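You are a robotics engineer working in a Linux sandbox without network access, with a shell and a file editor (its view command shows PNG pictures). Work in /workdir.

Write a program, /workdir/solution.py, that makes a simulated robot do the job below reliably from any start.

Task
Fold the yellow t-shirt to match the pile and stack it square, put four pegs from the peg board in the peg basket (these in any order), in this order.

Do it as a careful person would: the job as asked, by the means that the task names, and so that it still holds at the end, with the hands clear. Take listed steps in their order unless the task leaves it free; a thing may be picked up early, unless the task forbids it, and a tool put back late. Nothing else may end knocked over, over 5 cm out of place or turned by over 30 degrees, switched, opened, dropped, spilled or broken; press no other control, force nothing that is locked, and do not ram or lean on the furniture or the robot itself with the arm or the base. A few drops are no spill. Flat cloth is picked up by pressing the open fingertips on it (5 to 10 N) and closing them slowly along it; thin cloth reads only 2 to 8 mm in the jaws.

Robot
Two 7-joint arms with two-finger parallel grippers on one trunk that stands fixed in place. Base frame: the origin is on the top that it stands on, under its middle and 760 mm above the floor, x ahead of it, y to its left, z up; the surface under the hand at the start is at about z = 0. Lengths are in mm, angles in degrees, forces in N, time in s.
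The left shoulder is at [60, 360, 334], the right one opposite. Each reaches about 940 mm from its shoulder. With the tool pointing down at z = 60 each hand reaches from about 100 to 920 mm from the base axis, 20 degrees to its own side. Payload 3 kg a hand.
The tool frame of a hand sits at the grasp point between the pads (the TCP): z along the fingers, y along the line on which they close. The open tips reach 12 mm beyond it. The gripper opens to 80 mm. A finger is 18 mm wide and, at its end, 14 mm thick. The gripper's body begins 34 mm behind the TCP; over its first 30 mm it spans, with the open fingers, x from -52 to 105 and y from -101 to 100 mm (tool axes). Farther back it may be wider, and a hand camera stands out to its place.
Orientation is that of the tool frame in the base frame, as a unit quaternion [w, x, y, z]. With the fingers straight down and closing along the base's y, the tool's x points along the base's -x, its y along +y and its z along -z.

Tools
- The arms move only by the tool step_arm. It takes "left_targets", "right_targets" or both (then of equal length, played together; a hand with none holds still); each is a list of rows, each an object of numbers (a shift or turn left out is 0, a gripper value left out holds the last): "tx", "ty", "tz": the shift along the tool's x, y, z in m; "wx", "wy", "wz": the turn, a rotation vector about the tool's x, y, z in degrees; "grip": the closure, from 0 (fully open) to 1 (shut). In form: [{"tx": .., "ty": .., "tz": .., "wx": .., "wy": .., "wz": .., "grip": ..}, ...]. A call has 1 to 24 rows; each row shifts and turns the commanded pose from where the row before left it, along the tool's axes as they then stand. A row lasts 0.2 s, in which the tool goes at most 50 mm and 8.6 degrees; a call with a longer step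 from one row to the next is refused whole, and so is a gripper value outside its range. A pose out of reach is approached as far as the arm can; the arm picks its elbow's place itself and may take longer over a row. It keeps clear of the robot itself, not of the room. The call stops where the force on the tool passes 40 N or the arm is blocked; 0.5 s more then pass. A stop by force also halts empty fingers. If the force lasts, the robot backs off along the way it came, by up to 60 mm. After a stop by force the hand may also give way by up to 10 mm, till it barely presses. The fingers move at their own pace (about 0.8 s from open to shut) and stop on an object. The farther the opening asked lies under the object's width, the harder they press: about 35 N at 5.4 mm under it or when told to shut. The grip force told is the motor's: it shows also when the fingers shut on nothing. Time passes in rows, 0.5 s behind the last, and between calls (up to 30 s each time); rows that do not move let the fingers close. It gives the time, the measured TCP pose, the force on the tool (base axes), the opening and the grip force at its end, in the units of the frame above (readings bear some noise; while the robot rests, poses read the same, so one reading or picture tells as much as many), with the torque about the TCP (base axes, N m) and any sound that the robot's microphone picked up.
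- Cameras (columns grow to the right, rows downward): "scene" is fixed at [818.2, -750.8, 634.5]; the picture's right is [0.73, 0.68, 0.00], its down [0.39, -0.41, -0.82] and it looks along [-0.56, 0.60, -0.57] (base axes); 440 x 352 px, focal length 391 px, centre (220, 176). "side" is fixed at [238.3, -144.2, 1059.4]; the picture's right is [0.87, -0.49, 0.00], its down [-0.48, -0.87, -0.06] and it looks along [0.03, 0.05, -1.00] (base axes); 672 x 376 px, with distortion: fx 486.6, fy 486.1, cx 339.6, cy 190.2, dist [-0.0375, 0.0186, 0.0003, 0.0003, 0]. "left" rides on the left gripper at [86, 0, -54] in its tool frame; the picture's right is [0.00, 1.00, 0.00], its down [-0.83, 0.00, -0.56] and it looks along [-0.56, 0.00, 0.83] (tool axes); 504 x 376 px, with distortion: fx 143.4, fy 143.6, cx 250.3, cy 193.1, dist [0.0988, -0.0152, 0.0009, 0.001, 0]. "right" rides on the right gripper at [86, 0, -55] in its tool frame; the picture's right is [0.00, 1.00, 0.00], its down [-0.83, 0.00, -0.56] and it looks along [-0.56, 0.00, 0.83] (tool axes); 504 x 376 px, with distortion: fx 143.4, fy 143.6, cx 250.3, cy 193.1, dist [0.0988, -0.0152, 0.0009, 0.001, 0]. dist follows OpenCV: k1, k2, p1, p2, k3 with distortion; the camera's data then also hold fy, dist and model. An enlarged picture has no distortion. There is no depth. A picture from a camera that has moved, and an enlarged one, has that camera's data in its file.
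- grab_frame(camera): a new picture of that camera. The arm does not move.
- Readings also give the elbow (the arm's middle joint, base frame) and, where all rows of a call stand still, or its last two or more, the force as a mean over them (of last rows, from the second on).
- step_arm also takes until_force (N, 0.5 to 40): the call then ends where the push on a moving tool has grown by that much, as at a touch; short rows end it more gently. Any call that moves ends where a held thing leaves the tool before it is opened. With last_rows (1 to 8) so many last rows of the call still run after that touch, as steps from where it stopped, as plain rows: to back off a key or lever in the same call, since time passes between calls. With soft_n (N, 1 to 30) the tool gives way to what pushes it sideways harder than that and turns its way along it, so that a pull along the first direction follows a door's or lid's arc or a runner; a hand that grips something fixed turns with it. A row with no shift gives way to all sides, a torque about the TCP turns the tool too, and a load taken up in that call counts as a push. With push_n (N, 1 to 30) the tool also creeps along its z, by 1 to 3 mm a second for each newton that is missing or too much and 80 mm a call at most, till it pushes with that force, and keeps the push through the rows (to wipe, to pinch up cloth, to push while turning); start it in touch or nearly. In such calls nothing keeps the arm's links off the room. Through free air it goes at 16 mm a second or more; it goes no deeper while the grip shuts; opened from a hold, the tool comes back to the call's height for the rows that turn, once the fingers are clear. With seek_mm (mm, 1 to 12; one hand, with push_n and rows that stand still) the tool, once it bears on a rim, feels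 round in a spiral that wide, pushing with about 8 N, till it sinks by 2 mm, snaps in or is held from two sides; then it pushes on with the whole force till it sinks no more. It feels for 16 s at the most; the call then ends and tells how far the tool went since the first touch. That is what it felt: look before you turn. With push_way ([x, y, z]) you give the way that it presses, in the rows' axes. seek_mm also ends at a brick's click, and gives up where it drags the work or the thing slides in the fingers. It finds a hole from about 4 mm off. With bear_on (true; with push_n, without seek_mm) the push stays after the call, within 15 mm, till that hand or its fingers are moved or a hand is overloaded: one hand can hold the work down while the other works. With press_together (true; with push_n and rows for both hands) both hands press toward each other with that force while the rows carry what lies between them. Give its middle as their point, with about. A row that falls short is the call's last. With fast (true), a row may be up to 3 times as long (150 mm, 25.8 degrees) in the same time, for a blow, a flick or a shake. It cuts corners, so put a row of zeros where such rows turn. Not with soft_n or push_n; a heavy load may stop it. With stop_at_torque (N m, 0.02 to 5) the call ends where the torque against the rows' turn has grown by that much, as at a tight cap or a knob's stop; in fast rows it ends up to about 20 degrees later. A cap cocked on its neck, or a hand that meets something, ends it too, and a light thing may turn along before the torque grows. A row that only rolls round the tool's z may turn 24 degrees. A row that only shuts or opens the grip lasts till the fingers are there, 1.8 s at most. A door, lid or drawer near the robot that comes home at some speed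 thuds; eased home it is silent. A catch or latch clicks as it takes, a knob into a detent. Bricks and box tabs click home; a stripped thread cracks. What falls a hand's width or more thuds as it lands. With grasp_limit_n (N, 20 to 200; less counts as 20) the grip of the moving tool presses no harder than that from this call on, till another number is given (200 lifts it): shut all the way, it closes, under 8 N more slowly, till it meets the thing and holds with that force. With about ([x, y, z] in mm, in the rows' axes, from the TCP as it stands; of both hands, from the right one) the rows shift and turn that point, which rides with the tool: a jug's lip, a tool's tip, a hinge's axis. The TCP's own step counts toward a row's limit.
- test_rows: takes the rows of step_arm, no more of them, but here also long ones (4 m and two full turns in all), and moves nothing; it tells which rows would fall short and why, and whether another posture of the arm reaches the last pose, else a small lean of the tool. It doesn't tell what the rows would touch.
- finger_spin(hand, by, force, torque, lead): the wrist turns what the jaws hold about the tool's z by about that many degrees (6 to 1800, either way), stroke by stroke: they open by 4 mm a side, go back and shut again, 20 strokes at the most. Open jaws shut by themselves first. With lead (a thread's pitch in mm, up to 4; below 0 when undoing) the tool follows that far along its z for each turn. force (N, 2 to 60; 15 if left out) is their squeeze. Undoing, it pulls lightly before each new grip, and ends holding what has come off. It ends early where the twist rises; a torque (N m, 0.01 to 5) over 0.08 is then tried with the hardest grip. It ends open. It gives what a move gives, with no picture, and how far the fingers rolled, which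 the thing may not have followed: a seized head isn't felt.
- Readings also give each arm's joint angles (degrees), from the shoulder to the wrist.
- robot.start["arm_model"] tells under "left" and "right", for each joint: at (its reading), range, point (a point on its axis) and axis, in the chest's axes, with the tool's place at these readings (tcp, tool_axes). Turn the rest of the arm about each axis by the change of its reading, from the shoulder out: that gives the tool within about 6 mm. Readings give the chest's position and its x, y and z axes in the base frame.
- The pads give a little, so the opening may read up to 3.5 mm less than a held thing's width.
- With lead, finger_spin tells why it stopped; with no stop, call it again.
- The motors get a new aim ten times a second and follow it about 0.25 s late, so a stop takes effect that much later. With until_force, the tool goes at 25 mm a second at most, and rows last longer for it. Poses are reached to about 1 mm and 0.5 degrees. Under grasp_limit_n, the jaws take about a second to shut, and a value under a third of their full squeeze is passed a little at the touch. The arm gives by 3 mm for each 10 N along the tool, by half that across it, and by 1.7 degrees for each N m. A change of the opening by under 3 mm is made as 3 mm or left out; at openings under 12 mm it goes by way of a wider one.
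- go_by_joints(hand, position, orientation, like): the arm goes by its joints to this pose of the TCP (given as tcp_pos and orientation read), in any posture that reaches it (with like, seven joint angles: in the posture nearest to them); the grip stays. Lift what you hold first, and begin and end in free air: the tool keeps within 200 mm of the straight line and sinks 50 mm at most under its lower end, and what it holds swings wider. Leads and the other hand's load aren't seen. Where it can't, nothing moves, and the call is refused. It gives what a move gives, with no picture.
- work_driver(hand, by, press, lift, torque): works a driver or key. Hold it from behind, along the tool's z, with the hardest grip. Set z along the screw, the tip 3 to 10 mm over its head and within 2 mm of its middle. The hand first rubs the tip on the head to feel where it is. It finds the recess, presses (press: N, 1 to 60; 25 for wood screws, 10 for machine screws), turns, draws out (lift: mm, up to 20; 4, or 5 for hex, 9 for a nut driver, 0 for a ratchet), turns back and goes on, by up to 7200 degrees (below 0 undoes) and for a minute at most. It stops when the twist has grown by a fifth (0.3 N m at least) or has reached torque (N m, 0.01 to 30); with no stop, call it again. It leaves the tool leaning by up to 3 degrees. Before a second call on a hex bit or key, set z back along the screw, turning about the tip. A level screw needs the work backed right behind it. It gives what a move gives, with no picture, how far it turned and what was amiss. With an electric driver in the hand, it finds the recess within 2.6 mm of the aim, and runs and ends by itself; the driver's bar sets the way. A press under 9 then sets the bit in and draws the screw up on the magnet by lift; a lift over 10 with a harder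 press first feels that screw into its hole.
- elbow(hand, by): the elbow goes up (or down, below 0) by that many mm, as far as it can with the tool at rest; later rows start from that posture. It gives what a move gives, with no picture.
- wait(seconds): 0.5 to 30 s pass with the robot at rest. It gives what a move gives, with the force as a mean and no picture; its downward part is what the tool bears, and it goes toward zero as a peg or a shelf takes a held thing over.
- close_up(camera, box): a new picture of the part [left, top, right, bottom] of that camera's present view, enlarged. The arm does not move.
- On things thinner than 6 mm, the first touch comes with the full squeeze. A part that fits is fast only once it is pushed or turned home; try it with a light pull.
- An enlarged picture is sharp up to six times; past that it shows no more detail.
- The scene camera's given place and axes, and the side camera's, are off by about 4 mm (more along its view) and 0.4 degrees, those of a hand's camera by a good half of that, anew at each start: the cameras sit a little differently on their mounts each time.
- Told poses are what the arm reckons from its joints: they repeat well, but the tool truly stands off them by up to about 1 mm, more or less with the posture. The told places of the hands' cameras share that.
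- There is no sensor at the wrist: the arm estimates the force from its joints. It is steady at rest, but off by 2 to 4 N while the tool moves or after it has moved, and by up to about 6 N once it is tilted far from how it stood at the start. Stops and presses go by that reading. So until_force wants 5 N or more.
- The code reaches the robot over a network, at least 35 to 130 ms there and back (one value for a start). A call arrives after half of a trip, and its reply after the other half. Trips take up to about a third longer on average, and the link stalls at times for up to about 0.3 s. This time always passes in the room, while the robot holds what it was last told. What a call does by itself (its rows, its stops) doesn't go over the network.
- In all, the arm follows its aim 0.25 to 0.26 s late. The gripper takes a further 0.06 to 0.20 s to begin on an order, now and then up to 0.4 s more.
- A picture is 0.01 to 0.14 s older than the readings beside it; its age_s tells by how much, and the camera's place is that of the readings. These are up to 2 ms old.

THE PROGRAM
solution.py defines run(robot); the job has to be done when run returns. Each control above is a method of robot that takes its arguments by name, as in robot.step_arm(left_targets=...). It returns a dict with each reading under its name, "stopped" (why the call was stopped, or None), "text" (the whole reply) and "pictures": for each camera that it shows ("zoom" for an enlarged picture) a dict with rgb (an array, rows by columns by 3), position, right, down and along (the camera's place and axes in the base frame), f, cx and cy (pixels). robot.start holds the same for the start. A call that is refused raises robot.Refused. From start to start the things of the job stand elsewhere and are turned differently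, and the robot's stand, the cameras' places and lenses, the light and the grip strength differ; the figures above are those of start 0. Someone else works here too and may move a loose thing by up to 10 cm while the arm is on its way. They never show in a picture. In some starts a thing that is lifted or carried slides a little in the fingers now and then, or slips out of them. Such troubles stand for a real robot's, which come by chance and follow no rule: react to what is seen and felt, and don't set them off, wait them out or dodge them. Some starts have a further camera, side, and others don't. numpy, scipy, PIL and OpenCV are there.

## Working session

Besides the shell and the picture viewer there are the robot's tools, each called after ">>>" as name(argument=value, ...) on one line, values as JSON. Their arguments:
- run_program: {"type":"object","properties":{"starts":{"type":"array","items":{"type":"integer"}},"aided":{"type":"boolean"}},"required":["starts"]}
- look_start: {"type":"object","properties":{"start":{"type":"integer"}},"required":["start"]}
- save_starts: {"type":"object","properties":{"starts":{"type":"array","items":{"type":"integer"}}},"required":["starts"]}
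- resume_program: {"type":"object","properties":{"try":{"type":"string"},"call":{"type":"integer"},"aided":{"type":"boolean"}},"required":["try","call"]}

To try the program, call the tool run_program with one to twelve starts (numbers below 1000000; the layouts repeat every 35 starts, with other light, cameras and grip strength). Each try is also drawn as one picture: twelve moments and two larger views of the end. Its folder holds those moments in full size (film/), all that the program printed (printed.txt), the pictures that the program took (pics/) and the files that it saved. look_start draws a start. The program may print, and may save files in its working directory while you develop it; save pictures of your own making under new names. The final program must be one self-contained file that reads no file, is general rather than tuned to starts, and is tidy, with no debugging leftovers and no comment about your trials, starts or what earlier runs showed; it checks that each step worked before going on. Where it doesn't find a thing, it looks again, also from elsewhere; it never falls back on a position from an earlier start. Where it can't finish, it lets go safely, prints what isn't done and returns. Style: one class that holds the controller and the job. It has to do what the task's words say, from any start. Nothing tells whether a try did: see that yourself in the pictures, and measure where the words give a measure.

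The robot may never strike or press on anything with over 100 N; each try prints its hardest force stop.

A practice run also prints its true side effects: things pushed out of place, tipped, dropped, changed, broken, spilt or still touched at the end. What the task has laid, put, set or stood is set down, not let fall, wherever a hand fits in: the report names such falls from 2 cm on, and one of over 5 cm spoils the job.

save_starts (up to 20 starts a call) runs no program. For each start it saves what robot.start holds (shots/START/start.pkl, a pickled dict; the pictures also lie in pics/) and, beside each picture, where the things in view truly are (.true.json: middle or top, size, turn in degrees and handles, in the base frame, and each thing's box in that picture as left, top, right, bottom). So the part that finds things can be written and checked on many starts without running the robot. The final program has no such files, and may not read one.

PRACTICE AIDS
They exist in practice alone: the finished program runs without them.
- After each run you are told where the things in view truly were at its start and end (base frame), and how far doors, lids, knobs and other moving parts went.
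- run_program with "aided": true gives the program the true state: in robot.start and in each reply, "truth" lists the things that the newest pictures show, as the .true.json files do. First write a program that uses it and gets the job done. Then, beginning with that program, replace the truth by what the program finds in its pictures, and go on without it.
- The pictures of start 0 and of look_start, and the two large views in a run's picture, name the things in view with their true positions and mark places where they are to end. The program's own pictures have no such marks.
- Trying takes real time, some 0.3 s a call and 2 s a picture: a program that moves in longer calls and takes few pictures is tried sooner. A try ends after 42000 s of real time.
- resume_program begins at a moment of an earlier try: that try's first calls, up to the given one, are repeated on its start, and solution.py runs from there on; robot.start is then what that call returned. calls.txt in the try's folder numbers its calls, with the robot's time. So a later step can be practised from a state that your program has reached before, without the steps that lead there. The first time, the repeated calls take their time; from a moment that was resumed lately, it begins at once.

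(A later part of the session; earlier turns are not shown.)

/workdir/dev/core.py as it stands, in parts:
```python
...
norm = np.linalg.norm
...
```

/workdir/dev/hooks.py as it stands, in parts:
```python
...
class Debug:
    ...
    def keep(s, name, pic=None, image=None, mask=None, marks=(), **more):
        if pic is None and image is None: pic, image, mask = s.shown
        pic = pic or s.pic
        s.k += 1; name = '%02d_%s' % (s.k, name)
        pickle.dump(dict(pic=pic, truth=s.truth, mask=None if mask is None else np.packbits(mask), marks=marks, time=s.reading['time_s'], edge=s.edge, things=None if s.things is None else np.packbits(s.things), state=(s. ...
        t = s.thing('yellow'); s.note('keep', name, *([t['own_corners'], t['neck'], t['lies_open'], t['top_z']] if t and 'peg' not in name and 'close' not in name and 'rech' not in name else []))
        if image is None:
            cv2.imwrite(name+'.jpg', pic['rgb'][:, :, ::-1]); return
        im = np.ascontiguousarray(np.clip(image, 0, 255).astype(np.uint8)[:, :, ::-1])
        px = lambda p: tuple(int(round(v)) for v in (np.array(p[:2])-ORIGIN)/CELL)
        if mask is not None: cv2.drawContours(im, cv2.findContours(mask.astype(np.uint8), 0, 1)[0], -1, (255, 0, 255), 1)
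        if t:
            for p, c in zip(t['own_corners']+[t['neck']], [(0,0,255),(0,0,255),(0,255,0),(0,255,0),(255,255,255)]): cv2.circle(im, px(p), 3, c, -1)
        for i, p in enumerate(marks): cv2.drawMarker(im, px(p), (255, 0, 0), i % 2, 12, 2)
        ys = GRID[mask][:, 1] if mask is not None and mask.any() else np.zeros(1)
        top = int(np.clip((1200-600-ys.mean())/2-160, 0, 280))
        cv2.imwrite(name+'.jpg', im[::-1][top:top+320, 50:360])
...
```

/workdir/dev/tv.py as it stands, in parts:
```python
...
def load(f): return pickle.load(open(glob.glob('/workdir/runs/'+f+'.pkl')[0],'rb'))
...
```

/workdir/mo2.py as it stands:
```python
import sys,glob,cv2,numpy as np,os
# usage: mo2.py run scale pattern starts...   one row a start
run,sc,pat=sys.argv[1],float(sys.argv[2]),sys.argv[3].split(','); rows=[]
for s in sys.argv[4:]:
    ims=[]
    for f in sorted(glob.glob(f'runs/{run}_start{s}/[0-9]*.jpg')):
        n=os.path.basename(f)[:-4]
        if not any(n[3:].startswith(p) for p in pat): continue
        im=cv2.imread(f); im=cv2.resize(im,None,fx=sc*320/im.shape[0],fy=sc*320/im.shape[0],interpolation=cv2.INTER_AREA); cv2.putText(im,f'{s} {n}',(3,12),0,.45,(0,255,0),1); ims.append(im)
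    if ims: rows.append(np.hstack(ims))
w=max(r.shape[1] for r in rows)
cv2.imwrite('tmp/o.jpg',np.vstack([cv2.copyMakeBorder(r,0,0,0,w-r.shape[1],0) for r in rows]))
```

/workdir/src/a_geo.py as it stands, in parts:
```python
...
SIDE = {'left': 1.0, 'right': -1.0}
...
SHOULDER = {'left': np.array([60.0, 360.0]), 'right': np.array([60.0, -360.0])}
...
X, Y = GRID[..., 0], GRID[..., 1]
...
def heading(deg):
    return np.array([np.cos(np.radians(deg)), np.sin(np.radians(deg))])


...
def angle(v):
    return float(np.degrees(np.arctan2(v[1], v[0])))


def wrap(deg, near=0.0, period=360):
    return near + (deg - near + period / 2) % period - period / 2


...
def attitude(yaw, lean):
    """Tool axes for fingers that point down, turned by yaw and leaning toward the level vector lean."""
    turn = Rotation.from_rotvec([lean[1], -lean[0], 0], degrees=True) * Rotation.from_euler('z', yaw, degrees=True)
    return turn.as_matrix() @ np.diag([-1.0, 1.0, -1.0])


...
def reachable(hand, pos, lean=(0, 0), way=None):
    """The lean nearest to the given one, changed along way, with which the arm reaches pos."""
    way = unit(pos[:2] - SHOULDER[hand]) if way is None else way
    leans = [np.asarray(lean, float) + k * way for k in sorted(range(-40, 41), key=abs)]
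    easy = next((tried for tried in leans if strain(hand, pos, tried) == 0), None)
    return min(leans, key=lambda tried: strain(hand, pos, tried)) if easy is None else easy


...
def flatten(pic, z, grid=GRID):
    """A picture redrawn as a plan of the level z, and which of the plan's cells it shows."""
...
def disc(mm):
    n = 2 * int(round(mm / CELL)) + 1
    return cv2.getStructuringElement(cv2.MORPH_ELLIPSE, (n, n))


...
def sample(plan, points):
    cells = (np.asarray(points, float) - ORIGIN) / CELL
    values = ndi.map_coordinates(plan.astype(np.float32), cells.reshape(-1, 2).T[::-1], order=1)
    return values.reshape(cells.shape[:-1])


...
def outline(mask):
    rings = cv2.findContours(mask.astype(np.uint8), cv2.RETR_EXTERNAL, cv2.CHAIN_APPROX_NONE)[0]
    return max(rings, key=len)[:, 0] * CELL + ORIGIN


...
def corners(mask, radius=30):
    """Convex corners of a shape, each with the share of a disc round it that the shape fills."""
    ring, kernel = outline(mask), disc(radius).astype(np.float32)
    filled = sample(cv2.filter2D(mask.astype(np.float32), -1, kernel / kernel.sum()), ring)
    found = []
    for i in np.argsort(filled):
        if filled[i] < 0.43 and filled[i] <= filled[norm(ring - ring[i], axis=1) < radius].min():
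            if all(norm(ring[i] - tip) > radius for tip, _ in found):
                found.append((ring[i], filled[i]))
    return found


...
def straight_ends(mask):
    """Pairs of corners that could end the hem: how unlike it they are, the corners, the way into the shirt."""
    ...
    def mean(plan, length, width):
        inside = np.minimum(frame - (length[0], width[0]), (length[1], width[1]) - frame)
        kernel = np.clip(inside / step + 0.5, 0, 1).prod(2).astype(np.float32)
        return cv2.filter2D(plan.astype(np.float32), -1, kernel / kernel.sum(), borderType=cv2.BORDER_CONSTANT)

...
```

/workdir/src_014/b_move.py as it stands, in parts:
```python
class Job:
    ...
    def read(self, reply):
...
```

```bash
cd /workdir; python3 mo2.py 015 0.7 survey,spread,hem,flip 25 9; grep -vE "^\[" runs/015_start25/log.txt | cut -c1-220 | head -50
```

```text
    variant 25 {'hu': 78, 'pd': 26, 'pg': 36, 'once': True, 'attempts': 1, 'looks': 6, 'size': 50, 'out': 45}
    edge 624.0 lane -278.0 202.0
    keep 01_survey [[439.0, -65.0, 2.0], [384.0, -71.0, 1.0], [332.0, 29.0, 1.0], [428.0, -148.0, 1.0]] [281.0, -46.0, 4.0] 0.2 98.0
    look red 0.0 leaf 0.0 hem None
    keep 02_spread [[439.0, -65.0, 2.0], [384.0, -71.0, 1.0], [332.0, 29.0, 1.0], [428.0, -148.0, 1.0]] [281.0, -46.0, 4.0] 0.2 98.0
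       stopped in row 24 (right hand): the force on the tool changed by as much as was asked; the commanded pose now lies on the row's line, as far along as the tool got []
    pair [588.0, 170.0] [372.0, 80.0] unlike 0.40 nan {'hem': [501.6, 87.8], 'way': -97.5, 'length': 324.3, 'width': 270.0, 'skew': -18, 'misfit': 4.6}
    look red 560.0 leaf 124.0 hem None
    keep 03_spread [[389.0, -213.0, 2.0], [372.0, 82.0, 5.0], [596.0, 158.0, 1.0], [590.0, -247.0, 1.0]] [494.0, -43.0, 6.0] 0.6 34.0
       stopped in row 5 (right hand): the force on the tool passed its limit at 40 N (the readings are from after the stop); the commanded pose is now the measured one []
    MISSED ['left', 'right']
    pair [572.0, 188.0] [326.0, 78.0] unlike 0.40 nan {'hem': [471.3, 83.9], 'way': -79.7, 'length': 308.1, 'width': 296.0, 'skew': 50, 'misfit': 10.6}
    look red 0.0 leaf 0.0 hem None
    keep 04_spread [[438.0, -41.0, 16.0], [571.0, 189.0, 8.0], [323.0, 64.0, 9.0], [650.0, -205.0, -23.0]] [431.0, -125.0, 2.0] 0.57 29.0
       stopped in row 12 (left hand): the force on the tool changed by as much as was asked; the commanded pose now lies on the row's line, as far along as the tool got []
    pair [620.0, 128.0] [618.0, -198.0] unlike 0.29 39.4 {'hem': [589.0, -37.9], 'way': 178.6, 'length': 406.3, 'width': 348.0, 'skew': -16, 'misfit': 10.3}
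    look red 0.0 leaf 0.0 hem None
    keep 05_spread [[414.0, 103.0, 1.0], [618.0, 122.0, 2.0], [618.0, -200.0, 10.0], [183.0, -34.0, 1.0]] [365.0, -204.0, 2.0] 0.82 44.0
    WEAK ['left']
    pair [268.0, -186.0] [290.0, 114.0] unlike 0.07 299.9 None
    look red 0.0 leaf 0.0 hem [[268.0, -186.0], [290.0, 114.0], -4.2, None]
    keep 06_hem [[292.0, 108.0, 3.0], [272.0, -191.0, 7.0], [592.0, -288.0, 14.0], [574.0, 187.0, 6.0]] [495.0, -48.0, 6.0] 0.73 24.0
    lay at 212.0 -25 -6
    pair [216.0, 130.0] [180.0, -182.0] unlike 0.08 13.1 {'hem': [198.1, -25.5], 'way': -6.1, 'length': 431.9, 'width': 320.0, 'skew': -8, 'misfit': 3.2}
    look red 3120.0 leaf 112.0 hem [[216.0, 130.0], [180.0, -182.0], 353.4, {'hem': [198.1, -25.5], 'way': -6.1, 'length': 431.9, 'width': 320.0, 'skew': -8, 'misfit': 3.2}]
    keep 07_hem [[223.0, 128.0, 3.0], [186.0, -181.0, 11.0], [546.0, -238.0, 1.0], [567.0, 180.0, 9.0]] [629.0, -72.0, 1.0] 0.97 17.0
    WEAK ['right']
    TROUBLE the shirt does not come open fold_shirt>open_out
    END
    basket [[537.5, -416.4], 100] {'centre': [538.0, -414.0, 25.0], 'size': [150.0, 130.0, 50.0], 'yaw': 102.0, 'tilt': 0, 'foot_top_z': [0.0, 50.0]}
    basket [[535.5, -414.4], 100] {'centre': [538.0, -414.0, 25.0], 'size': [150.0, 130.0, 50.0], 'yaw': 102.0, 'tilt': 0, 'foot_top_z': [0.0, 50.0]}
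    pegs [[0.9399999976158142, [241.5, -370.4], 145], [0.9200000166893005, [355.5, -356.4], 90], [0.8500000238418579, [309.5, -362.4], 95], [0.8199999928474426, [401.5, -348.4], 100]]
    keep 08_pegs
    plan 0.33 right [401.5, -348.4] 100.0 [0.0, 0.0] 34.0 True
    close [[1.0, [357.5, -356.4], 91], [0.9800000190734863, [404.5, -353.4], 97], [0.9399999976158142, [310.5, -358.4], 97]] [[402.0, -351.0, 18.0], 99.0]
    keep 09_close
    plan 0.23 right [404.5, -353.4] 97.0 [0.0, 0.0] 34.0 True
       stopped in row 12 (right hand): the force on the tool changed by as much as was asked; the commanded pose now lies on the row's line, as far along as the tool got []
    recheck [[539.5, -420.4], 100] {'centre': [538.0, -414.0, 25.0], 'size': [150.0, 130.0, 50.0], 'yaw': 102.0, 'tilt': 0, 'foot_top_z': [0.0, 50.0]}
    keep 10_recheck
       stopped in row 13 (right hand): the force on the tool changed by as much as was asked; the commanded pose now lies on the row's line, as far along as the tool got []
    set down [559.3, -416.6, 18.5]
    basket [[537.5, -414.4], 100] {'centre': [539.0, -414.0, 25.0], 'size': [150.0, 130.0, 50.0], 'yaw': 102.0, 'tilt': 0, 'foot_top_z': [0.0, 50.0]}
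    pegs [[0.9399999976158142, [241.5, -370.4], 145], [0.9300000071525574, [355.5, -356.4], 90], [0.8700000047683716, [309.5, -360.4], 95]]
    keep 11_pegs
    plan 0.0 right [355.5, -356.4] 90.0 [0.0, 0.0] 34.0 True
    close [[0.9800000190734863, [357.5, -357.4], 93], [0.9800000190734863, [310.5, -360.4], 96]] [[356.0, -354.0, 18.0], 92.0]
    keep 12_close
    plan 0.1 right [357.5, -357.4] 93.0 [0.0, 0.0] 34.0 True
       stopped in row 12 (right hand): the force on the tool changed by as much as was asked; the commanded pose now lies on the row's line, as far along as the tool got []
```

View /workdir/tmp/o.jpg

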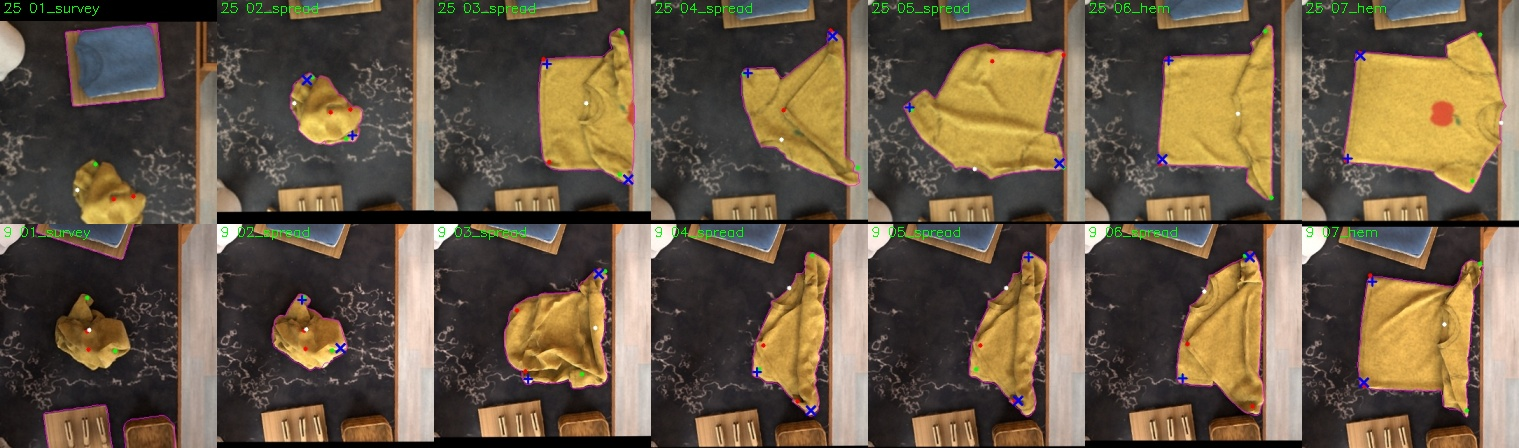

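```bash
cd /workdir; cat > tmp/t16.py <<'E'
import sys,pickle,numpy as np,cv2
exec(open('/workdir/src/a_geo.py').read())
def M(d,k='mask'): return np.unpackbits(d[k])[:X.size].reshape(X.shape)>0
for f in sys.argv[1:]:
    d=pickle.load(open(f,'rb')); m=M(d)
    print(f,'ends',d.get('ends'),'marks',d['marks']); print([(p.tolist(),round(float(s),2)) for p,s in corners(m)])
    for u,p,q,w in sorted(straight_ends(m),key=lambda e:e[0])[:3]: print('  ',round(u,2),p,q,round(w))
E
python3 tmp/t16.py runs/015_start25/03_spread.pkl runs/015_start9/04_spread.pkl; grep -A12 "keep 03_spread" runs/015_start25/log.txt | cut -c1-260; grep -B1 -A7 "keep 04_spread" runs/015_start9/log.txt | cut -c1-260; sed -n '/END/,$p' runs/015_start9/log.txt | cut -c1-230 | head -70
```

```text
runs/015_start25/03_spread.pkl ends [array([579.2, 162.2]), array([ 579.4, -241.8])] marks (array([382.26523903,  67.72706768]), array([ 613.72404287, -261.7360404 ]))
[([624.0, -274.0], 0.27), ([588.0, 170.0], 0.3), ([372.0, 80.0], 0.38)]
   0.4 [588. 170.] [372.  80.] 293
runs/015_start9/04_spread.pkl ends [array([527.9, 222.6]), array([ 527.4, -143.3])] marks (array([361.72203595, -63.77165088]), array([ 516.5737589 , -174.37115257]))
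[([520.0, -190.0], 0.33), ([506.0, 276.0], 0.33), ([348.0, -72.0], 0.35), ([402.0, 136.0], 0.37), ([472.0, 212.0], 0.39), ([570.0, 242.0], 0.42)]
   0.86 [348. -72.] [472. 212.] -24
    keep 03_spread [[389.0, -213.0, 2.0], [372.0, 82.0, 5.0], [596.0, 158.0, 1.0], [590.0, -247.0, 1.0]] [494.0, -43.0, 6.0] 0.6 34.0
[ 922| 31.2] pinch 5 L 380 69 141 (3 -1 -1) F -2 1 1 w35.8 g0 j1/0 R 615 -264 140 (-1 2 -0) F 0 -1 -0 w36.3 g0 j18/0
[ 926| 33.0] pinch 2 L 382 69 72 (0 -1 0) F -0 0 2 w35.8 g0 j13/1 R 613 -260 73 (1 -2 -1) F 0 -0 0 w36.3 g0 j26/-1
[ 960| 35.8] pinch {'until_force': 5} 11 L 384 67 23 (-2 0 -1) F 0 -0 3 w35.8 g0 j22/0 R 614 -261 22 (-0 -1 0) F -1 -1 -0 w36.3 g0 j34/-2
[1013| 37.6] pinch {'push_n': 7} 5 L 384 68 18 (0 -0 5) F -0 1 1 w5.6 g0 j23/0 R 616 -262 14 (-3 1 8) F -1 -3 -1 w26.9 g0 j35/-2
       stopped in row 5 (right hand): the force on the tool passed its limit at 40 N (the readings are from after the stop); the commanded pose is now the measured one []
    MISSED ['left', 'right']
[1044| 38.9] pinch 1 L 384 68 18 (0 0 0) F -0 1 1 w44.2 g0 j23/0 R 617 -262 14 (-0 -0 0) F -0 -3 -1 w43.7 g0 j35/-2
[1241| 45.3] pinch {'push_n': 7} 5 L 385 67 14 (-1 1 3) F 0 1 7 w3.8 g10 j24/0 R 618 -262 14 (-2 -0 -0) F -1 -2 7 w3.5 g31 j35/-2
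[1340| 48.7] hoist 10 L 242 180 484 (-2 2 1) F 0 1 1 w3.8 g10 j-54/0 R 241 -222 482 (-1 1 3) F -0 -0 -3 w3.5 g31 j-63/15
[1407| 50.9] stretch {'until_force': 5} 8 L 242 220 484 (-0 -0 0) F -1 -2 1 w3.8 g10 j-59/-3 R 240 -260 485 (0 -0 -0) F -1 1 -2 w3.5 g31 j-65/10
[1537| 54.9] spread 13 L 578 176 70 (1 1 0) F -1 -1 1 w3.8 g10 j27/-13 R 579 -256 70 (0 3 -0) F 0 -3 -0 w3.5 g31 j25/16
[1577| 56.3] put_down 1 L 578 176 69 (0 0 0) F -1 -1 1 w35.8 g0 j27/-13 R 579 -256 70 (-0 0 -0) F 0 -3 0 w36.5 g0 j25/16
    look red 0.0 leaf 0.0 hem None
    keep 04_spread [[478.0, -149.0, 6.0], [381.0, 12.0, 10.0], [519.0, 270.0, 1.0], [368.0, -55.0, 2.0]] [454.0, 175.0, 2.0] 0.4 54.0
[1236| 49.0] pinch 9 L 362 -64 139 (-1 0 1) F 0 2 0 w36.3 g0 j12/21 R 516 -174 139 (1 0 1) F -1 0 1 w36.0 g0 j9/0
[1240| 50.1] pinch 2 L 362 -63 72 (-0 -1 0) F 0 0 -0 w36.3 g0 j23/14 R 517 -175 72 (-0 1 0) F -2 0 1 w36.0 g0 j19/0
[1265| 51.6] pinch {'until_force': 5} 10 L 362 -64 62 (0 0 -40) F 0 1 -1 w36.3 g0 j24/12 R 517 -175 62 (-0 0 -40) F -1 1 1 w35.7 g0 j21/0
       stopped in row 4 (right hand): the force on the tool changed by as much as was asked; the commanded pose now lies on the row's line, as far along as the tool got []
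    TROUBLE something is in the way of a hand open_out>shake>spread>hoist>pinch
[1287| 52.4] recover 1 L 362 -64 62 (-0 0 0) F 0 1 -1 w36.3 g0 j24/12 R 517 -175 62 (0 0 0) F -1 1 1 w35.7 g0 j21/0
[1313| 53.4] clear 9 L 362 -63 140 (-22 92 420) F -0 -1 -2 w36.3 g0 j13/25 R 516 -175 180 (-116 -225 160) F -1 -0 0 w36.0 g0 j4/2
    END
[2670|131.7] clear 9 L 337 -109 562 (3 -1 -2) F -1 1 -1 w40.2 g0 j14/42 R 399 -401 340 (1 1 0) F -1 -0 -1 w40.2 g0 j-62/-50
[2678|134.4] clear 7 L 400 400 339 (-0 0 1) F -1 -1 -0 w40.2 g0 j-38/-8 R 450 -223 330 (-1 -0 0) F -1 -0 1 w34.2 g0 j-27/-48
    basket [[485.5, -279.0], 96] {'centre': [491.0, -280.0, 25.0], 'size': [150.0, 130.0, 50.0], 'yaw': 97.0, 'tilt': 0, 'foot_top_z': [0.0, 50.0]}
    pegs [[0.9399999976158142, [263.5, -255.0], 100], [0.9300000071525574, [307.5, -245.0], 95], [0.9100000262260437, [253.5, -323.0], 10], [0.800000011920929, [353.5, -237.0], 105]]
    keep 08_pegs
    plan 0.5 right [353.5, -237.0] 105.0 [0.0, 0.0] 34.0 True
[2698|140.4] clear 3 L 400 400 340 (-0 0 -0) F -0 -1 1 w40.2 g0 j-38/-8 R 372 -237 135 (-0 0 -0) F -0 -0 0 w34.2 g0 j-28/-73
    close [[1.0299999713897705, [307.5, -247.0], 93], [1.0199999809265137, [352.5, -240.0], 102], [0.9900000095367432, [263.5, -254.0], 102]] [[356.0, -240.0, 18.0], 102.0]
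    keep 09_close
    plan 0.4 right [352.5, -240.0] 102.0 [0.0, 0.0] 34.0 True
[2709|143.4] take_peg 1 R 372 -241 135 (1 1 0) F -1 0 1 w34.2 g0 j-28/-73
[2718|146.1] take_peg 4 R 353 -239 44 (-0 -1 -0) F -1 0 1 w34.2 g0 j12/-23
[2726|148.9] take_peg {'until_force': 5} 13 R 352 -239 22 (0 -1 -8) F 0 1 1 w34.2 g0 j17/-10
       stopped in row 11 (right hand): the force on the tool changed by as much as was asked; the commanded pose now lies on the row's line, as far along as the tool got []
[2730|149.8] take_peg 1 R 352 -239 23 (0 0 -0) F 0 0 1 w34.2 g0 j17/-11
[2735|150.8] take_peg 1 R 352 -239 23 (0 0 0) F 0 1 1 w15.6 g21 j17/-11
[2742|152.2] take_peg 2 R 352 -239 74 (0 0 -0) F -0 -0 0 w15.6 g21 j2/-51
[2751|153.8] put_in_basket 4 R 486 -280 120 (-1 1 0) F -2 -1 1 w15.6 g21 j9/-55
    recheck [[487.5, -283.0], 98] {'centre': [491.0, -280.0, 25.0], 'size': [150.0, 130.0, 50.0], 'yaw': 97.0, 'tilt': 0, 'foot_top_z': [0.0, 50.0]}
    keep 10_recheck
[2758|155.1] set_down 3 R 507 -279 66 (1 -1 0) F -1 0 2 w15.6 g21 j22/-38
[2775|158.6] set_down {'until_force': 5} 13 R 507 -280 18 (0 -0 -3) F -2 0 4 w15.6 g21 j30/-28
       stopped in row 13 (right hand): the force on the tool changed by as much as was asked; the commanded pose now lies on the row's line, as far along as the tool got []
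    set down [506.9, -280.1, 18.1]
[2779|159.8] set_down 2 R 507 -280 19 (0 0 0) F -2 0 2 w25.8 g0 j30/-29
[2781|160.8] set_down 2 R 507 -281 79 (-0 1 0) F -1 1 -0 w25.8 g0 j20/-41
[2786|162.7] clear 4 L 399 400 340 (1 -0 -0) F -1 -0 -1 w40.2 g0 j-38/-8 R 446 -210 331 (-1 1 -1) F -2 0 -1 w33.6 g0 j-20/-32
    basket [[485.5, -279.0], 96] {'centre': [491.0, -280.0, 25.0], 'size': [150.0, 130.0, 50.0], 'yaw': 97.0, 'tilt': 0, 'foot_top_z': [0.0, 50.0]}
    pegs [[0.9700000286102295, [307.5, -245.0], 95], [0.949999988079071, [263.5, -255.0], 100], [0.9300000071525574, [251.5, -325.0], 5]]
    keep 11_pegs
    plan 30.2 left [307.5, -245.0] -85.0 [0.0, 0.0] 34.0 False
[2805|168.8] clear 4 L 400 400 340 (-0 0 -0) F -1 -0 -1 w40.2 g0 j-38/-8 R 560 -470 480 (-0 0 -0) F -0 0 -1 w33.6 g0 j-21/-61
[2811|171.1] clear 8 L 307 -244 135 (0 -1 0) F -0 1 1 w34.2 g0 j35/27 R 560 -469 480 (-0 -1 0) F -0 1 1 w33.6 g0 j-22/-61
    close [[1.0099999904632568, [262.5, -254.0], 101], [0.949999988079071, [307.5, -251.0], 95]] [[311.0, -247.0, 18.0], 95.0]
    keep 12_close
    plan 30.2 left [307.5, -251.0] -85.0 [0.0, 0.0] 34.0 False
[2822|174.2] take_peg 1 L 307 -252 136 (0 1 -0) F -0 1 -1 w34.2 g0 j36/27
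[2826|175.7] take_peg 4 L 308 -251 45 (-0 -0 -1) F -2 2 0 w34.2 g0 j46/23
[2836|178.5] take_peg {'until_force': 5} 13 L 308 -251 22 (-0 0 -8) F -1 2 2 w34.2 g0 j48/22
       stopped in row 11 (left hand): the force on the tool changed by as much as was asked; the commanded pose now lies on the row's line, as far along as the tool got []
[2840|179.3] take_peg 1 L 307 -251 23 (0 0 0) F -1 1 1 w34.2 g0 j48/22
[2845|180.6] take_peg 1 L 307 -251 23 (0 0 0) F -1 0 -1 w15.6 g21 j48/22
[2851|181.6] take_peg 2 L 308 -251 73 (-1 -0 0) F 1 2 -2 w15.6 g21 j42/24
[2865|183.8] set_down 8 L 114 -171 40 (0 1 0) F -1 2 0 w15.6 g21 j32/24
[2880|186.4] set_down {'until_force': 5} 8 L 114 -170 14 (-0 0 -4) F 1 0 0 w15.6 g21 j35/21
       stopped in row 8 (left hand): the force on the tool changed by as much as was asked; the commanded pose now lies on the row's line, as far along as the tool got []
    set down [114.1, -170.4, 13.5]
[2884|187.6] set_down 2 L 114 -170 14 (0 0 0) F -0 -1 0 w25.8 g0 j35/21
[2887|188.8] set_down 3 L 114 -169 74 (-0 -1 0) F -1 2 -1 w25.8 g0 j27/27
    plan 30.2 left [114.0, -164.0] -85.0 [0.0, 0.0] 34.0 False
[2896|192.0] clear 10 L 402 400 338 (-2 0 2) F -2 -2 0 w39.6 g0 j-38/-17 R 560 -469 480 (-0 -1 -0) F -0 0 1 w33.6 g0 j-22/-61
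[2902|194.2] clear 8 L 116 -163 131 (-2 -1 4) F -1 2 -1 w33.6 g0 j19/34 R 561 -470 480 (-1 0 -0) F -0 1 1 w33.6 g0 j-22/-61
    close [[0.7900000214576721, [111.0, -162.0], 95]] [[114.0, -167.0, 8.0], 95.0]
    keep 13_close
    plan 30.2 left [111.0, -162.0] -85.0 [0.0, 0.0] 34.0 False
[2912|197.3] take_peg 1 L 111 -162 135 (-0 0 -0) F -0 1 -1 w33.6 g0 j17/35
[2917|198.8] take_peg 4 L 112 -163 44 (-1 1 0) F -1 2 0 w33.6 g0 j30/25
[2926|202.0] take_peg {'until_force': 5} 13 L 110 -161 14 (1 -1 0) F -2 1 0 w33.6 g0 j34/21
[2929|203.0] take_peg 1 L 110 -161 14 (0 0 0) F -1 1 2 w15.6 g21 j34/21
[2936|204.2] take_peg 2 L 111 -161 64 (-1 -1 -1) F -2 0 0 w15.6 g21 j27/27
[2944|205.6] set_down 4 L 113 -170 40 (1 0 -0) F -0 0 1 w15.6 g21 j32/25
[2956|207.9] set_down {'until_force': 5} 8 L 114 -171 14 (0 1 -4) F -1 2 1 w15.6 g21 j36/22
       stopped in row 8 (left hand): the force on the tool changed by as much as was asked; the commanded pose now lies on the row's line, as far along as the tool got []
    set down [113.7, -171.0, 13.8]
[2961|209.2] set_down 2 L 114 -170 15 (-1 -1 0) F -1 1 1 w25.5 g0 j35/22
[2963|210.2] set_down 2 L 113 -170 74 (1 -0 1) F -1 2 0 w25.5 g0 j27/28
    plan 30.2 left [117.0, -172.0] -85.0 [0.0, 0.0] 34.0 False
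[2972|213.6] clear 10 L 399 400 340 (1 -0 -0) F -1 0 -1 w39.6 g0 j-39/-17 R 559 -470 480 (1 0 -0) F -0 0 0 w33.6 g0 j-22/-61
[2980|216.6] clear 8 L 116 -171 134 (1 -1 2) F 0 0 -0 w33.6 g0 j19/35 R 561 -470 480 (-1 -0 -0) F -1 -0 1 w33.6 g0 j-22/-61
```

```bash
cd /workdir; cat dev/kin.py | head -60; cat tmp/t15.py; cat tmp/dry10.py; cat dev/fake.py
```

```text
import numpy as np, pickle
from scipy.spatial.transform import Rotation as Rot
from scipy.optimize import least_squares
M = pickle.load(open('/workdir/shots/0/start.pkl','rb'))['arm_model']
def down(yaw=0.0, pitch=0.0, roll=0.0):
    return Rot.from_euler('ZYX', [yaw, -pitch, roll], degrees=True).as_matrix() @ np.diag([-1.0, 1.0, -1.0])
def rod(a,t):
    K=np.array([[0,-a[2],a[1]],[a[2],0,-a[0]],[-a[1],a[0],0]]); return np.eye(3)+np.sin(t)*K+(1-np.cos(t))*K@K
def fk(h,q):
    m=M[h]; R=np.eye(3); t=np.zeros(3); pts=[]; ax=[]
    for i in range(7):
        a=np.array(m['axis'][i]); a/=np.linalg.norm(a); p=np.array(m['point'][i]); pts.append(R@p+t+[0,0,334]); ax.append(R@a)
        Q=rod(a,np.radians(q[i]-m['at'][i])); t=t+R@(p-Q@p); R=R@Q
    return R@np.array(m['tcp'])+t+[0,0,334], R@np.array(m['tool_axes']).T, np.array(pts), np.array(ax)
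def ik(h,P,R,q0=None,margin=4):
    rg=np.array(M[h]['range']); lo,hi=rg[:,0]+margin,rg[:,1]-margin
    q=np.array(M[h]['at'] if q0 is None else q0,float)
    for it in range(80):
        p,Q,pts,ax=fk(h,q); e=np.r_[(P-p)/300,Rot.from_matrix(R@Q.T).as_rotvec()]
        if np.linalg.norm(e)<2e-3: break
        J=np.vstack([np.cross(ax,p-pts).T/300,ax.T]); free=np.ones(7)
        for _ in range(3):
            Jf=J*free; d=np.degrees(Jf.T@np.linalg.solve(Jf@Jf.T+1e-3*np.eye(6),e))
            bad=((q<=lo)&(d<0))|((q>=hi)&(d>0))
            if not bad.any(): break
            free[bad]=0
        q=np.clip(q+d*min(1,15/np.abs(d).max()),lo,hi)
    return q,np.linalg.norm(e)*300
if __name__=='__main__':
    for z in (15,100,300,560):
        for pitch in (0,-20):
            print('z',z,'pitch',pitch,end=': ')
            for r in (180,210,240,270,300,330,700,750,800,850):
                u=np.array([.6,.8]); q,e=ik('right',np.r_[np.array([60,-360])+u*r,z],down(53,pitch if r<500 else -pitch))
                print(r,'%d(%d,%d)'%(e,q[3],q[5]),end=' ')
            print()
import sys,re,ast,numpy as np
sys.path.insert(0,'dev'); import kin
run=sys.argv[1]
def swivel(h,q):
    p,R,pts,ax=kin.fk(h,q); S,E,W=pts[1],pts[3],pts[5]; n=(W-S)/np.linalg.norm(W-S); e=E-S-n*((E-S)@n); up=np.array([0,0,1.])-n*n[2]
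    return np.degrees(np.arctan2(np.cross(up,e)@n,up@e)),p,pts
for s in sys.argv[2:]:
    J=[l for l in open(f'runs/{run}_start{s}/joints.txt')]; steps=[l for l in open(f'runs/{run}_start{s}/log.txt') if l.startswith('[')]
    log=open(f'runs/{run}_start{s}/log.txt').read(); t0=float(re.findall(r'\|([ \d.]+)\]',log.split('_strip ')[0])[-1]); t1=float(re.findall(r'\|([ \d.]+)\]',log.split('END')[0])[-1])
    print('==',s); last=None
    for j,st in zip(J,steps):
        t=float(j.split()[0])
        if not t0<t<=t1 or 'push_n' in st or re.search(r'\] \w+ [12] ',st): continue
        qs=[np.array(eval(x)) for x in re.findall(r'\[.*?\]',j)]; (a,pa,A),(b,pb,B)=swivel('left',qs[0]),swivel('right',qs[1])
        if np.linalg.norm(pa-pb)>200: continue
        print(st.split(']')[1].split()[0][:10].ljust(10),pa.round().astype(int),'sw %d %d'%(a,b),'wrists %d'%np.linalg.norm(A[6]-B[6]),qs[0].round().astype(int),qs[1].round().astype(int))
import sys,os,pickle,glob,json,numpy as np,cv2
sys.path[:0]=['/workdir','/workdir/dev']; os.chdir('/workdir/tmp/dry')
from fake import Fake; import solution as S; from solution import *
S.DRY=True
def poly(P):
    m=np.zeros(GRID.shape[:2],np.uint8); cv2.fillPoly(m,[np.round((np.array(P)-ORIGIN)/CELL).astype(np.int32)],1); return m>0
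half=[(0,155),(260,155),(237,181),(310,236),(390,130),(420,55)]
for run,pile in (('008_start9',((320,387),-17)),('008_start1',((347,385),-9)),('008_start26',((395,399),-24)),('008_start4',((369,343),31)),('009_start19',((378,377),17))):
    st=int(run[9:]); d=pickle.load(open(f'/workdir/runs/{run}/01_survey.pkl','rb'))
    r=Fake(st,lambda s,c:(d['pic'],d['truth'])); j=Job(r); j.keep=lambda *a,**k:None; j.survey(); print('==',st,j.edge,j.lane)
    m=j.look(); r.taut=440; j.shake(m,None); j.look(); r.taut=1e9; print('spread',r.r['time_s'])
    j.turn(np.array([340,j.mid+140]),np.array([350,j.mid-140])); j.look(); print('turn',r.r['time_s'],j.ends)
    j.lay_by_hem(j.ends[1],j.ends[0]); j.look(); print('lay',r.r['time_s'],j.ends)
    j.lay_by_hem(*j.ends); j.look(); print('lay2',r.r['time_s'],j.ends)
    e=j.ends
    way=angle(e[0]-e[1])-90; o=np.mean(e,0)-12*heading(way); m=poly([o+(v,u)@axes(way) for v,u in half]+[o+(v,-u)@axes(way) for v,u in half[::-1]])
    U=(GRID-o)@heading(way+90); V=(GRID-o)@heading(way); ms=[m&(U<93),m&(abs(U)<93),m&(abs(U)<93)&(V>210)]
    def look(z=0): j.overhead((360,j.mid),560,300,300); return ms.pop(0)
    j.look=look
    for h in HANDS: m=j.fold_side(h,m,o,way)
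    print('flips',r.r['time_s']); j.fold_in_half(m,way); j.overhead(pile[0],480,230,230); j.lift_packet(j.look(),way); j.lay_on_pile(np.array(pile[0],float),pile[1]); j.overhead(pile[0],480,230,230); print('stack',r.r['time_s'])
"""dry run: kinematic fake robot, checks row limits, reach and rough clearance"""
import sys, os, pickle, numpy as np, traceback
sys.path.insert(0,'/workdir/dev'); import kin
from scipy.spatial.transform import Rotation as Rot
class Refused(Exception): pass
def balls(h,q):
    p,R,pts,ax=kin.fk(h,q); B=[]
    def seg(a,b,r,tag,n=6):
        for t in np.linspace(0,1,n): B.append((*(a+(b-a)*t),r,tag))
    seg(pts[0]-[0,0,300],pts[0],75,0); seg(pts[0]-ax[1]*60,pts[0]+ax[1]*60,62,0,3)
    seg(pts[0],pts[3],62,1); seg(pts[3],pts[4],55,2); seg(pts[4],p-R[:,2]*210,48,3,3); seg(p-R[:,2]*270,p-R[:,2]*120,47,3,4)
    seg(p+R@[-10,-68,-70],p+R@[-10,68,-70],38,4); seg(p+R@[50,0,-70],p+R@[78,0,-62],27,4,2)
    return np.array(B)
def where():
    return '>'.join(f.name for f in traceback.extract_stack() if f.name not in ('<module>','go','play','step_arm','where','check','run','travel'))
class Fake:
    Refused=Refused
    def __init__(s, start, pics=None):
        s.start=pickle.load(open(f'/workdir/shots/{start}/start.pkl','rb')); s.r=dict(s.start); s.pics=pics; s.q={h:np.array(s.r[h+'_joint angles']) for h in ('left','right')}; s.said=set()
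    def check(s):
        A,B=balls('left',s.q['left']),balls('right',s.q['right']); out=[]
        D=np.linalg.norm(A[:,None,:3]-B[None,:,:3],axis=2)-A[:,None,3]-B[None,:,3]; i,j=np.unravel_index(D.argmin(),D.shape)
        out.append((D.min(),'arms L%d R%d'%(A[i,4],B[j,4])))
        for n,X in (('L',A),('R',B)):
            out.append(((np.hypot(X[:,0],X[:,1])-X[:,3]-25).min(),n+' pole'))
            a,b=X[X[:,4]<=1],X[X[:,4]>=3]; out.append(((np.linalg.norm(a[:,None,:3]-b[None,:,:3],axis=2)-a[:,None,3]-b[None,:,3]).min(),n+' self'))
        return min(out)
    def step_arm(s, **k):
        r=dict(s.r); S={}; worst=(1e9,); bad=None
        for h in ('left','right'):
            if k.get(h+'_targets'):
                w,x,y,z=r[h+'_orientation']; S[h]=[np.array(r[h+'_tcp_pos']),Rot.from_quat([x,y,z,w]).as_matrix()]; n=len(k[h+'_targets']); assert n<=24
        for i in range(n):
            for h in S:
                row=k[h+'_targets'][i]; p,R=S[h]
                t=np.array([row.get(a,0) for a in ('tx','ty','tz')])*1000; w=np.array([row.get(a,0) for a in ('wx','wy','wz')]); m=3 if k.get('fast') else 1
                assert np.linalg.norm(t)<=50*m and np.linalg.norm(w)<=8.6*m,(t,w)
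                assert not (k.get('fast') and 'push_n' in k)
                p=p+R@t; R=R@Rot.from_rotvec(w,degrees=True).as_matrix(); q=s.q[h].copy(); q[0]+=q[2]*.3*np.cos(np.radians(q[1])); q[2]*=.7; s.q[h],e=kin.ik(h,p,R,q,margin=1); S[h]=[p,R]
                if e>3 and (not bad or e>bad[0]): bad=(e.round(),h,p.round(),s.q[h].round())
                if 'grip' in row: r[h+'_gripper_width']=max(4,80*(1-row['grip'])); r[h+'_grip_force']=33*(row['grip']>.9)
            c=s.check()
            if c[0]<worst[0]: worst=(*c,[S[h][0].round() for h in S])
            if 'until_force' in k and len(S)==2 and np.linalg.norm(S['left'][0]-S['right'][0])>getattr(s,'taut',1e9): r['stopped']='as was asked'; break
        else: r['stopped']=None
        if bad: print('REACH',where(),*bad)
        if worst[0]<25: print('CLOSE',where(),round(worst[0]),*worst[1:])
        for h,(p,R) in S.items():
            if 'push_n' in k: p=np.r_[p[:2],15]
            x,y,z,w=Rot.from_matrix(R).as_quat(); r[h+'_tcp_pos']=p; r[h+'_orientation']=[w,x,y,z]; r[h+'_joint angles']=s.q[h].round()
        r['time_s']+=n*0.2+0.65+2.5*('push_n' in k); r['text']=''; s.r=r; return r
    def go_by_joints(s,hand,position,orientation,like):
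        w,x,y,z=orientation; s.q[hand],e=kin.ik(hand,np.array(position),Rot.from_quat([x,y,z,w]).as_matrix(),like); print('JOINTS',where(),hand,np.round(position),s.q[hand].round(),round(e))
        s.r=dict(s.r,**{hand+'_tcp_pos':position,hand+'_orientation':orientation,hand+'_joint angles':s.q[hand]}); return s.r
    def wait(s,seconds): s.r=dict(s.r,time_s=s.r['time_s']+seconds); return s.r
    def close_up(s,camera,box):
        p,t=s.pics(s,camera); return dict(pictures={'zoom':p,camera:p},truth=t)
    def grab_frame(s,camera): return s.close_up(camera,None)
```

```bash
cd /workdir; python3 - <<'E'
import pickle,numpy as np,cv2
exec(open('/workdir/src/a_geo.py').read())
d=pickle.load(open('runs/015_start25/03_spread.pkl','rb')); m=np.unpackbits(d['mask'])[:X.size].reshape(X.shape)>0
im,seen=flatten(d['pic'],6); im=np.ascontiguousarray(im.astype(np.uint8)[:,:,::-1])
cv2.drawContours(im,cv2.findContours(m.astype(np.uint8),0,1)[0],-1,(255,0,255),1)
cv2.imwrite('tmp/o.jpg',cv2.resize(im[150:400,170:350][::-1],None,fx=2.4,fy=2.4))
ring=outline(m); k=disc(30).astype(np.float32); f=sample(cv2.filter2D(m.astype(np.float32),-1,k/k.sum()),ring)
s=norm(ring-(389,-213),axis=1)<30; print(f[s].round(2))
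E
```

```text
[0.5  0.48 0.47 0.46 0.45 0.43 0.45 0.43 0.45 0.43 0.44 0.45 0.46 0.43
 0.43 0.43 0.46 0.46 0.45 0.47 0.49 0.48 0.5  0.48 0.49 0.47 0.48 0.5
 0.47 0.48]
```

View /workdir/tmp/o.jpg

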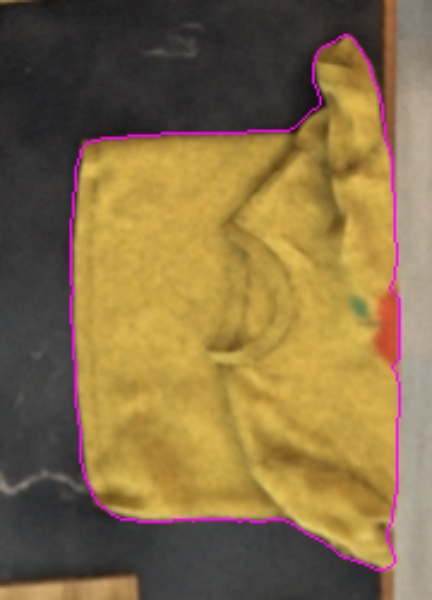

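```bash
cd /workdir; cat > tmp/t17.py <<'E'
import sys,pickle,glob,numpy as np,cv2
src=open('/workdir/src/a_geo.py').read().replace('filled[i] < 0.43','filled[i] < TH'); TH=.43
exec(src)
def M(d,k='mask'): return np.unpackbits(d[k])[:X.size].reshape(X.shape)>0
for f in sorted(glob.glob('runs/01[0-9]_start*/*_spread.pkl')+glob.glob('runs/00[89]_start*/*_spread.pkl')):
    d=pickle.load(open(f,'rb'))
    if d.get('ends') is None or not d['truth']: continue
    m=M(d); t=[t for t in d['truth'] if t['name'].startswith('yellow')][0]; H=np.array(t['own_corners'])[:2,:2]
    out=[]
    for TH in (.43,.46):
        c=[]
        for u,p,q,w in straight_ends(m):
            e=d['ends']; par=abs(wrap(angle(p-q)-angle(e[0]-e[1]),0,180))<25; fh=abs(((p+q)/2-np.mean(e,0))@heading(w))
            if u<.42 and par and fh>130: c.append((round(u,2),int(min(max(norm(p-H[0]),norm(q-H[1])),max(norm(p-H[1]),norm(q-H[0]))))))
        out.append(sorted(c)[:1])
    if out[0]!=out[1]: print(f,out,'hem',int(norm(H[0]-H[1])))
E
python3 tmp/t17.py
cat > tmp/t18.py <<'E'
import sys,numpy as np
sys.path.insert(0,'dev'); import kin
exec(open('/workdir/src/a_geo.py').read())
def j2(h,pos,lean,yaw):
    lean=reachable(h,pos,lean); q=np.array([SIDE[h]*-angle(pos[:2]-SHOULDER[h]),15,0,125,0,50,0.])
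    for _ in range(6):
        q[0]+=q[2]*np.cos(np.radians(q[1])); q[2]=0; q,e=kin.ik(h,pos,attitude(yaw,lean),q)
    return int(q[1])
for x0 in (150,190,230):
  for y in (20,110):
    for name,path in (('arc',lambda t:((1-np.cos(t))/2,.41*np.sin(t))),('tri',lambda t:(t/np.pi,.41*min(t,np.pi-t)/(np.pi/2)))):
      for L in (0,20,30):
        out=[]
        for t in np.radians([0,30,60,90,125,155,180]):
            a,b=path(t); out.append(j2('left',np.array([x0+312*a,y,18+32*t/np.pi+312*b]),(-L*min(t/1.0,1),0),-90))
        print(x0,y,name,L,out)
E
python3 tmp/t18.py
```

```text
runs/015_start25/03_spread.pkl [[], [(np.float64(0.25), 17)]] hem 295
150 20 arc 0 [18, 2, -5, -3, 6, 18, 26]
150 20 arc 20 [18, 3, -1, 1, 12, 23, 31]
150 20 arc 30 [18, 3, 2, 6, 17, 27, 35]
150 20 tri 0 [18, 8, 0, -3, 8, 18, 26]
150 20 tri 20 [18, 8, 4, 1, 13, 23, 31]
150 20 tri 30 [18, 9, 8, 6, 17, 27, 35]
150 110 arc 0 [13, -15, -24, -14, -1, 11, 21]
150 110 arc 20 [13, -9, -12, -7, 5, 17, 25]
150 110 arc 30 [13, -6, -7, -2, 10, 21, 29]
150 110 tri 0 [13, 8, -12, -14, 0, 12, 21]
150 110 tri 20 [13, 0, -4, -7, 6, 17, 25]
150 110 tri 30 [13, 1, 0, -2, 10, 21, 29]
190 20 arc 0 [18, 3, -2, 0, 10, 21, 29]
190 20 arc 20 [18, 4, 1, 5, 17, 27, 35]
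190 20 arc 30 [18, 5, 5, 10, 21, 32, 39]
190 20 tri 0 [18, 9, 3, 0, 11, 21, 29]
190 20 tri 20 [18, 10, 7, 5, 17, 27, 35]
190 20 tri 30 [18, 11, 11, 10, 21, 31, 39]
190 110 arc 0 [16, -12, -14, -9, 3, 15, 24]
190 110 arc 20 [16, -4, -8, -2, 10, 21, 29]
190 110 arc 30 [16, -3, -3, 2, 15, 26, 34]
190 110 tri 0 [16, 4, -5, -9, 4, 15, 24]
190 110 tri 20 [16, 3, 0, -2, 10, 21, 29]
190 110 tri 30 [16, 3, 3, 2, 14, 25, 34]
230 20 arc 0 [19, 5, 0, 3, 14, 25, 33]
230 20 arc 20 [19, 7, 5, 9, 21, 32, 39]
230 20 arc 30 [19, 7, 9, 14, 26, 37, 44]
230 20 tri 0 [19, 11, 6, 3, 15, 25, 33]
230 20 tri 20 [19, 12, 11, 9, 21, 31, 39]
230 20 tri 30 [19, 13, 15, 14, 25, 35, 44]
230 110 arc 0 [16, -5, -9, -4, 7, 19, 28]
230 110 arc 20 [16, -1, -3, 2, 14, 26, 34]
230 110 arc 30 [16, 0, 1, 7, 19, 31, 38]
230 110 tri 0 [16, 5, -1, -4, 8, 19, 28]
230 110 tri 20 [16, 5, 3, 2, 14, 25, 34]
230 110 tri 30 [16, 6, 7, 7, 19, 29, 38]
```

```bash
cd /workdir; for s in 18 32 2 1 24; do echo == $s; python3 - $s <<'E'
import sys,re
s=sys.argv[1]
J=[l.strip() for l in open(f'runs/015_start{s}/joints.txt')]; steps=[l for l in open(f'runs/015_start{s}/log.txt') if l.startswith('[')]
idx=[i for i,l in enumerate(steps) if re.search(r'turn_over 1[01] L .* R ',l)][-2:]
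for i in [idx[0]-1]+idx: print(steps[i][:60].strip(), J[i])
E
done; grep -n "147\.\|142\." runs/015_start18/calls.txt | cut -c1-600; python3 -c "
import pickle; m=pickle.load(open('/workdir/shots/0/start.pkl','rb'))['arm_model']; print(m['left']['range'],m['right']['range'])"
```

```text
== 18
[2724|139.1] pinch {'push_n': 7} 5 R 196 -76 16 (-1 -0 0) F 139.1 [54.7, 17.9, 0.4, 161.7, -33.9, 0.3, -6.7] [81.9, 18.5, -3.2, 161.6, 58.0, 0.8, -63.5]
[2800|142.2] turn_over 10 L 400 39 190 (-0 -1 0) F -2 -2 2 w 142.2 [21.5, -0.6, 21.8, 143.0, 0.3, 37.4, -52.6] [96.5, -14.5, -60.1, 151.1, -20.2, 38.1, -30.9]
[2923|147.4] turn_over 10 L 566 20 116 (23 -1 -66) F -0 -1 2 147.4 [158.1, -51.5, -118.1, 110.2, -56.6, 55.8, -28.0] [74.6, 32.0, -47.7, 123.8, 37.6, 39.9, -83.0]
== 32
[1809|104.0] pinch {'push_n': 7} 5 L 216 114 20 (-1 0 6) F 1 104.0 [58.6, 16.3, -11.9, 168.1, -41.7, -5.4, -2.1] [63.6, 19.5, 1.1, 157.5, -2.9, 3.0, -21.4]
[1895|107.8] turn_over 11 L 411 110 192 (1 1 2) F -0 -0 0 w1 107.8 [12.8, -6.9, 23.2, 149.5, 3.9, 36.9, -57.8] [47.3, 1.7, -3.4, 139.3, -0.4, 39.1, -44.9]
[2036|113.2] turn_over 10 L 607 107 49 (1 0 1) F -0 0 0 w1.8 113.2 [153.7, -55.4, -125.9, 109.6, -60.2, 50.0, -30.4] [38.1, 39.8, -6.7, 105.7, 7.8, 34.9, -62.7]
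== 2
[2856|155.9] pinch {'push_n': 7} 5 L 192 63 19 (0 0 6) F 1 2 155.9 [50.2, 18.0, 3.1, 161.1, -54.2, 1.3, 15.5] [77.6, 18.1, 2.8, 163.1, 51.4, -1.5, -59.1]
[2937|158.9] turn_over 11 L 388 58 193 (-1 -1 1) F -0 2 -1 w 158.9 [9.2, -5.0, 33.9, 146.8, 4.7, 37.4, -52.6] [90.2, -11.2, -50.2, 149.0, -13.3, 39.3, -37.1]
[3079|164.3] turn_over 10 L 582 50 50 (0 1 0) F 0 1 1 w3.5 g 164.3 [157.4, -58.7, -122.6, 108.8, -64.5, 52.8, -23.7] [63.2, 41.6, -35.0, 114.0, 39.5, 36.6, -86.1]
== 1
[2093|112.3] pinch {'push_n': 7} 5 L 205 56 16 (-0 0 10) F 2 112.3 [66.1, 18.1, -0.3, 163.5, 3.8, -1.7, -37.9] [78.4, 17.8, 2.2, 162.7, 57.9, -0.7, -57.3]
[2180|115.3] turn_over 10 L 392 23 186 (0 -1 4) F -0 -1 -1 w 115.3 [56.4, 0.8, -10.8, 141.8, 0.0, 37.5, -54.4] [91.8, -18.7, -56.1, 154.5, -24.6, 39.1, -23.2]
[2371|121.0] turn_over 10 L 579 -13 50 (1 1 1) F 1 0 -0 w4.5 121.0 [-7.1, 54.2, 47.2, 102.3, -52.4, 48.3, -34.0] [48.9, 30.9, -22.9, 126.6, 26.0, 26.7, -74.4]
== 24
[3266|171.4] pinch {'push_n': 7} 5 L 151 39 19 (-0 0 6) F -1 171.4 [50.5, 19.0, 10.1, 159.0, -58.7, 3.9, 33.9] [75.0, 15.5, 5.1, 170.0, 31.4, -4.0, -46.6]
[3325|174.2] turn_over 10 L 334 58 182 (-1 -2 2) F -2 -0 -1 174.2 [10.9, -10.9, 38.7, 154.0, 12.0, 35.0, -45.5] [85.2, -13.9, -42.3, 154.3, -15.8, 37.2, -38.9]
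[3401|177.7] turn_over 10 L 514 74 51 (1 -0 -1) F -1 -0 1 w1 177.7 [-6.6, 34.6, 35.6, 126.3, -40.9, 31.0, -24.3] [65.1, 36.1, -30.7, 121.0, 34.5, 31.7, -86.2]
62:62 142.2 s step_arm
63:63 142.3 s grab_frame
64:64 142.4 s close_up
65:65 147.4 s step_arm
[[-164.0, 164.0], [-99.0, 99.0], [-164.0, 164.0], [6.0, 174.0], [-164.0, 164.0], [-33.0, 179.0], [-209.0, 119.0]] [[-164.0, 164.0], [-99.0, 99.0], [-164.0, 164.0], [6.0, 174.0], [-164.0, 164.0], [-33.0, 179.0], [-209.0, 119.0]]
```

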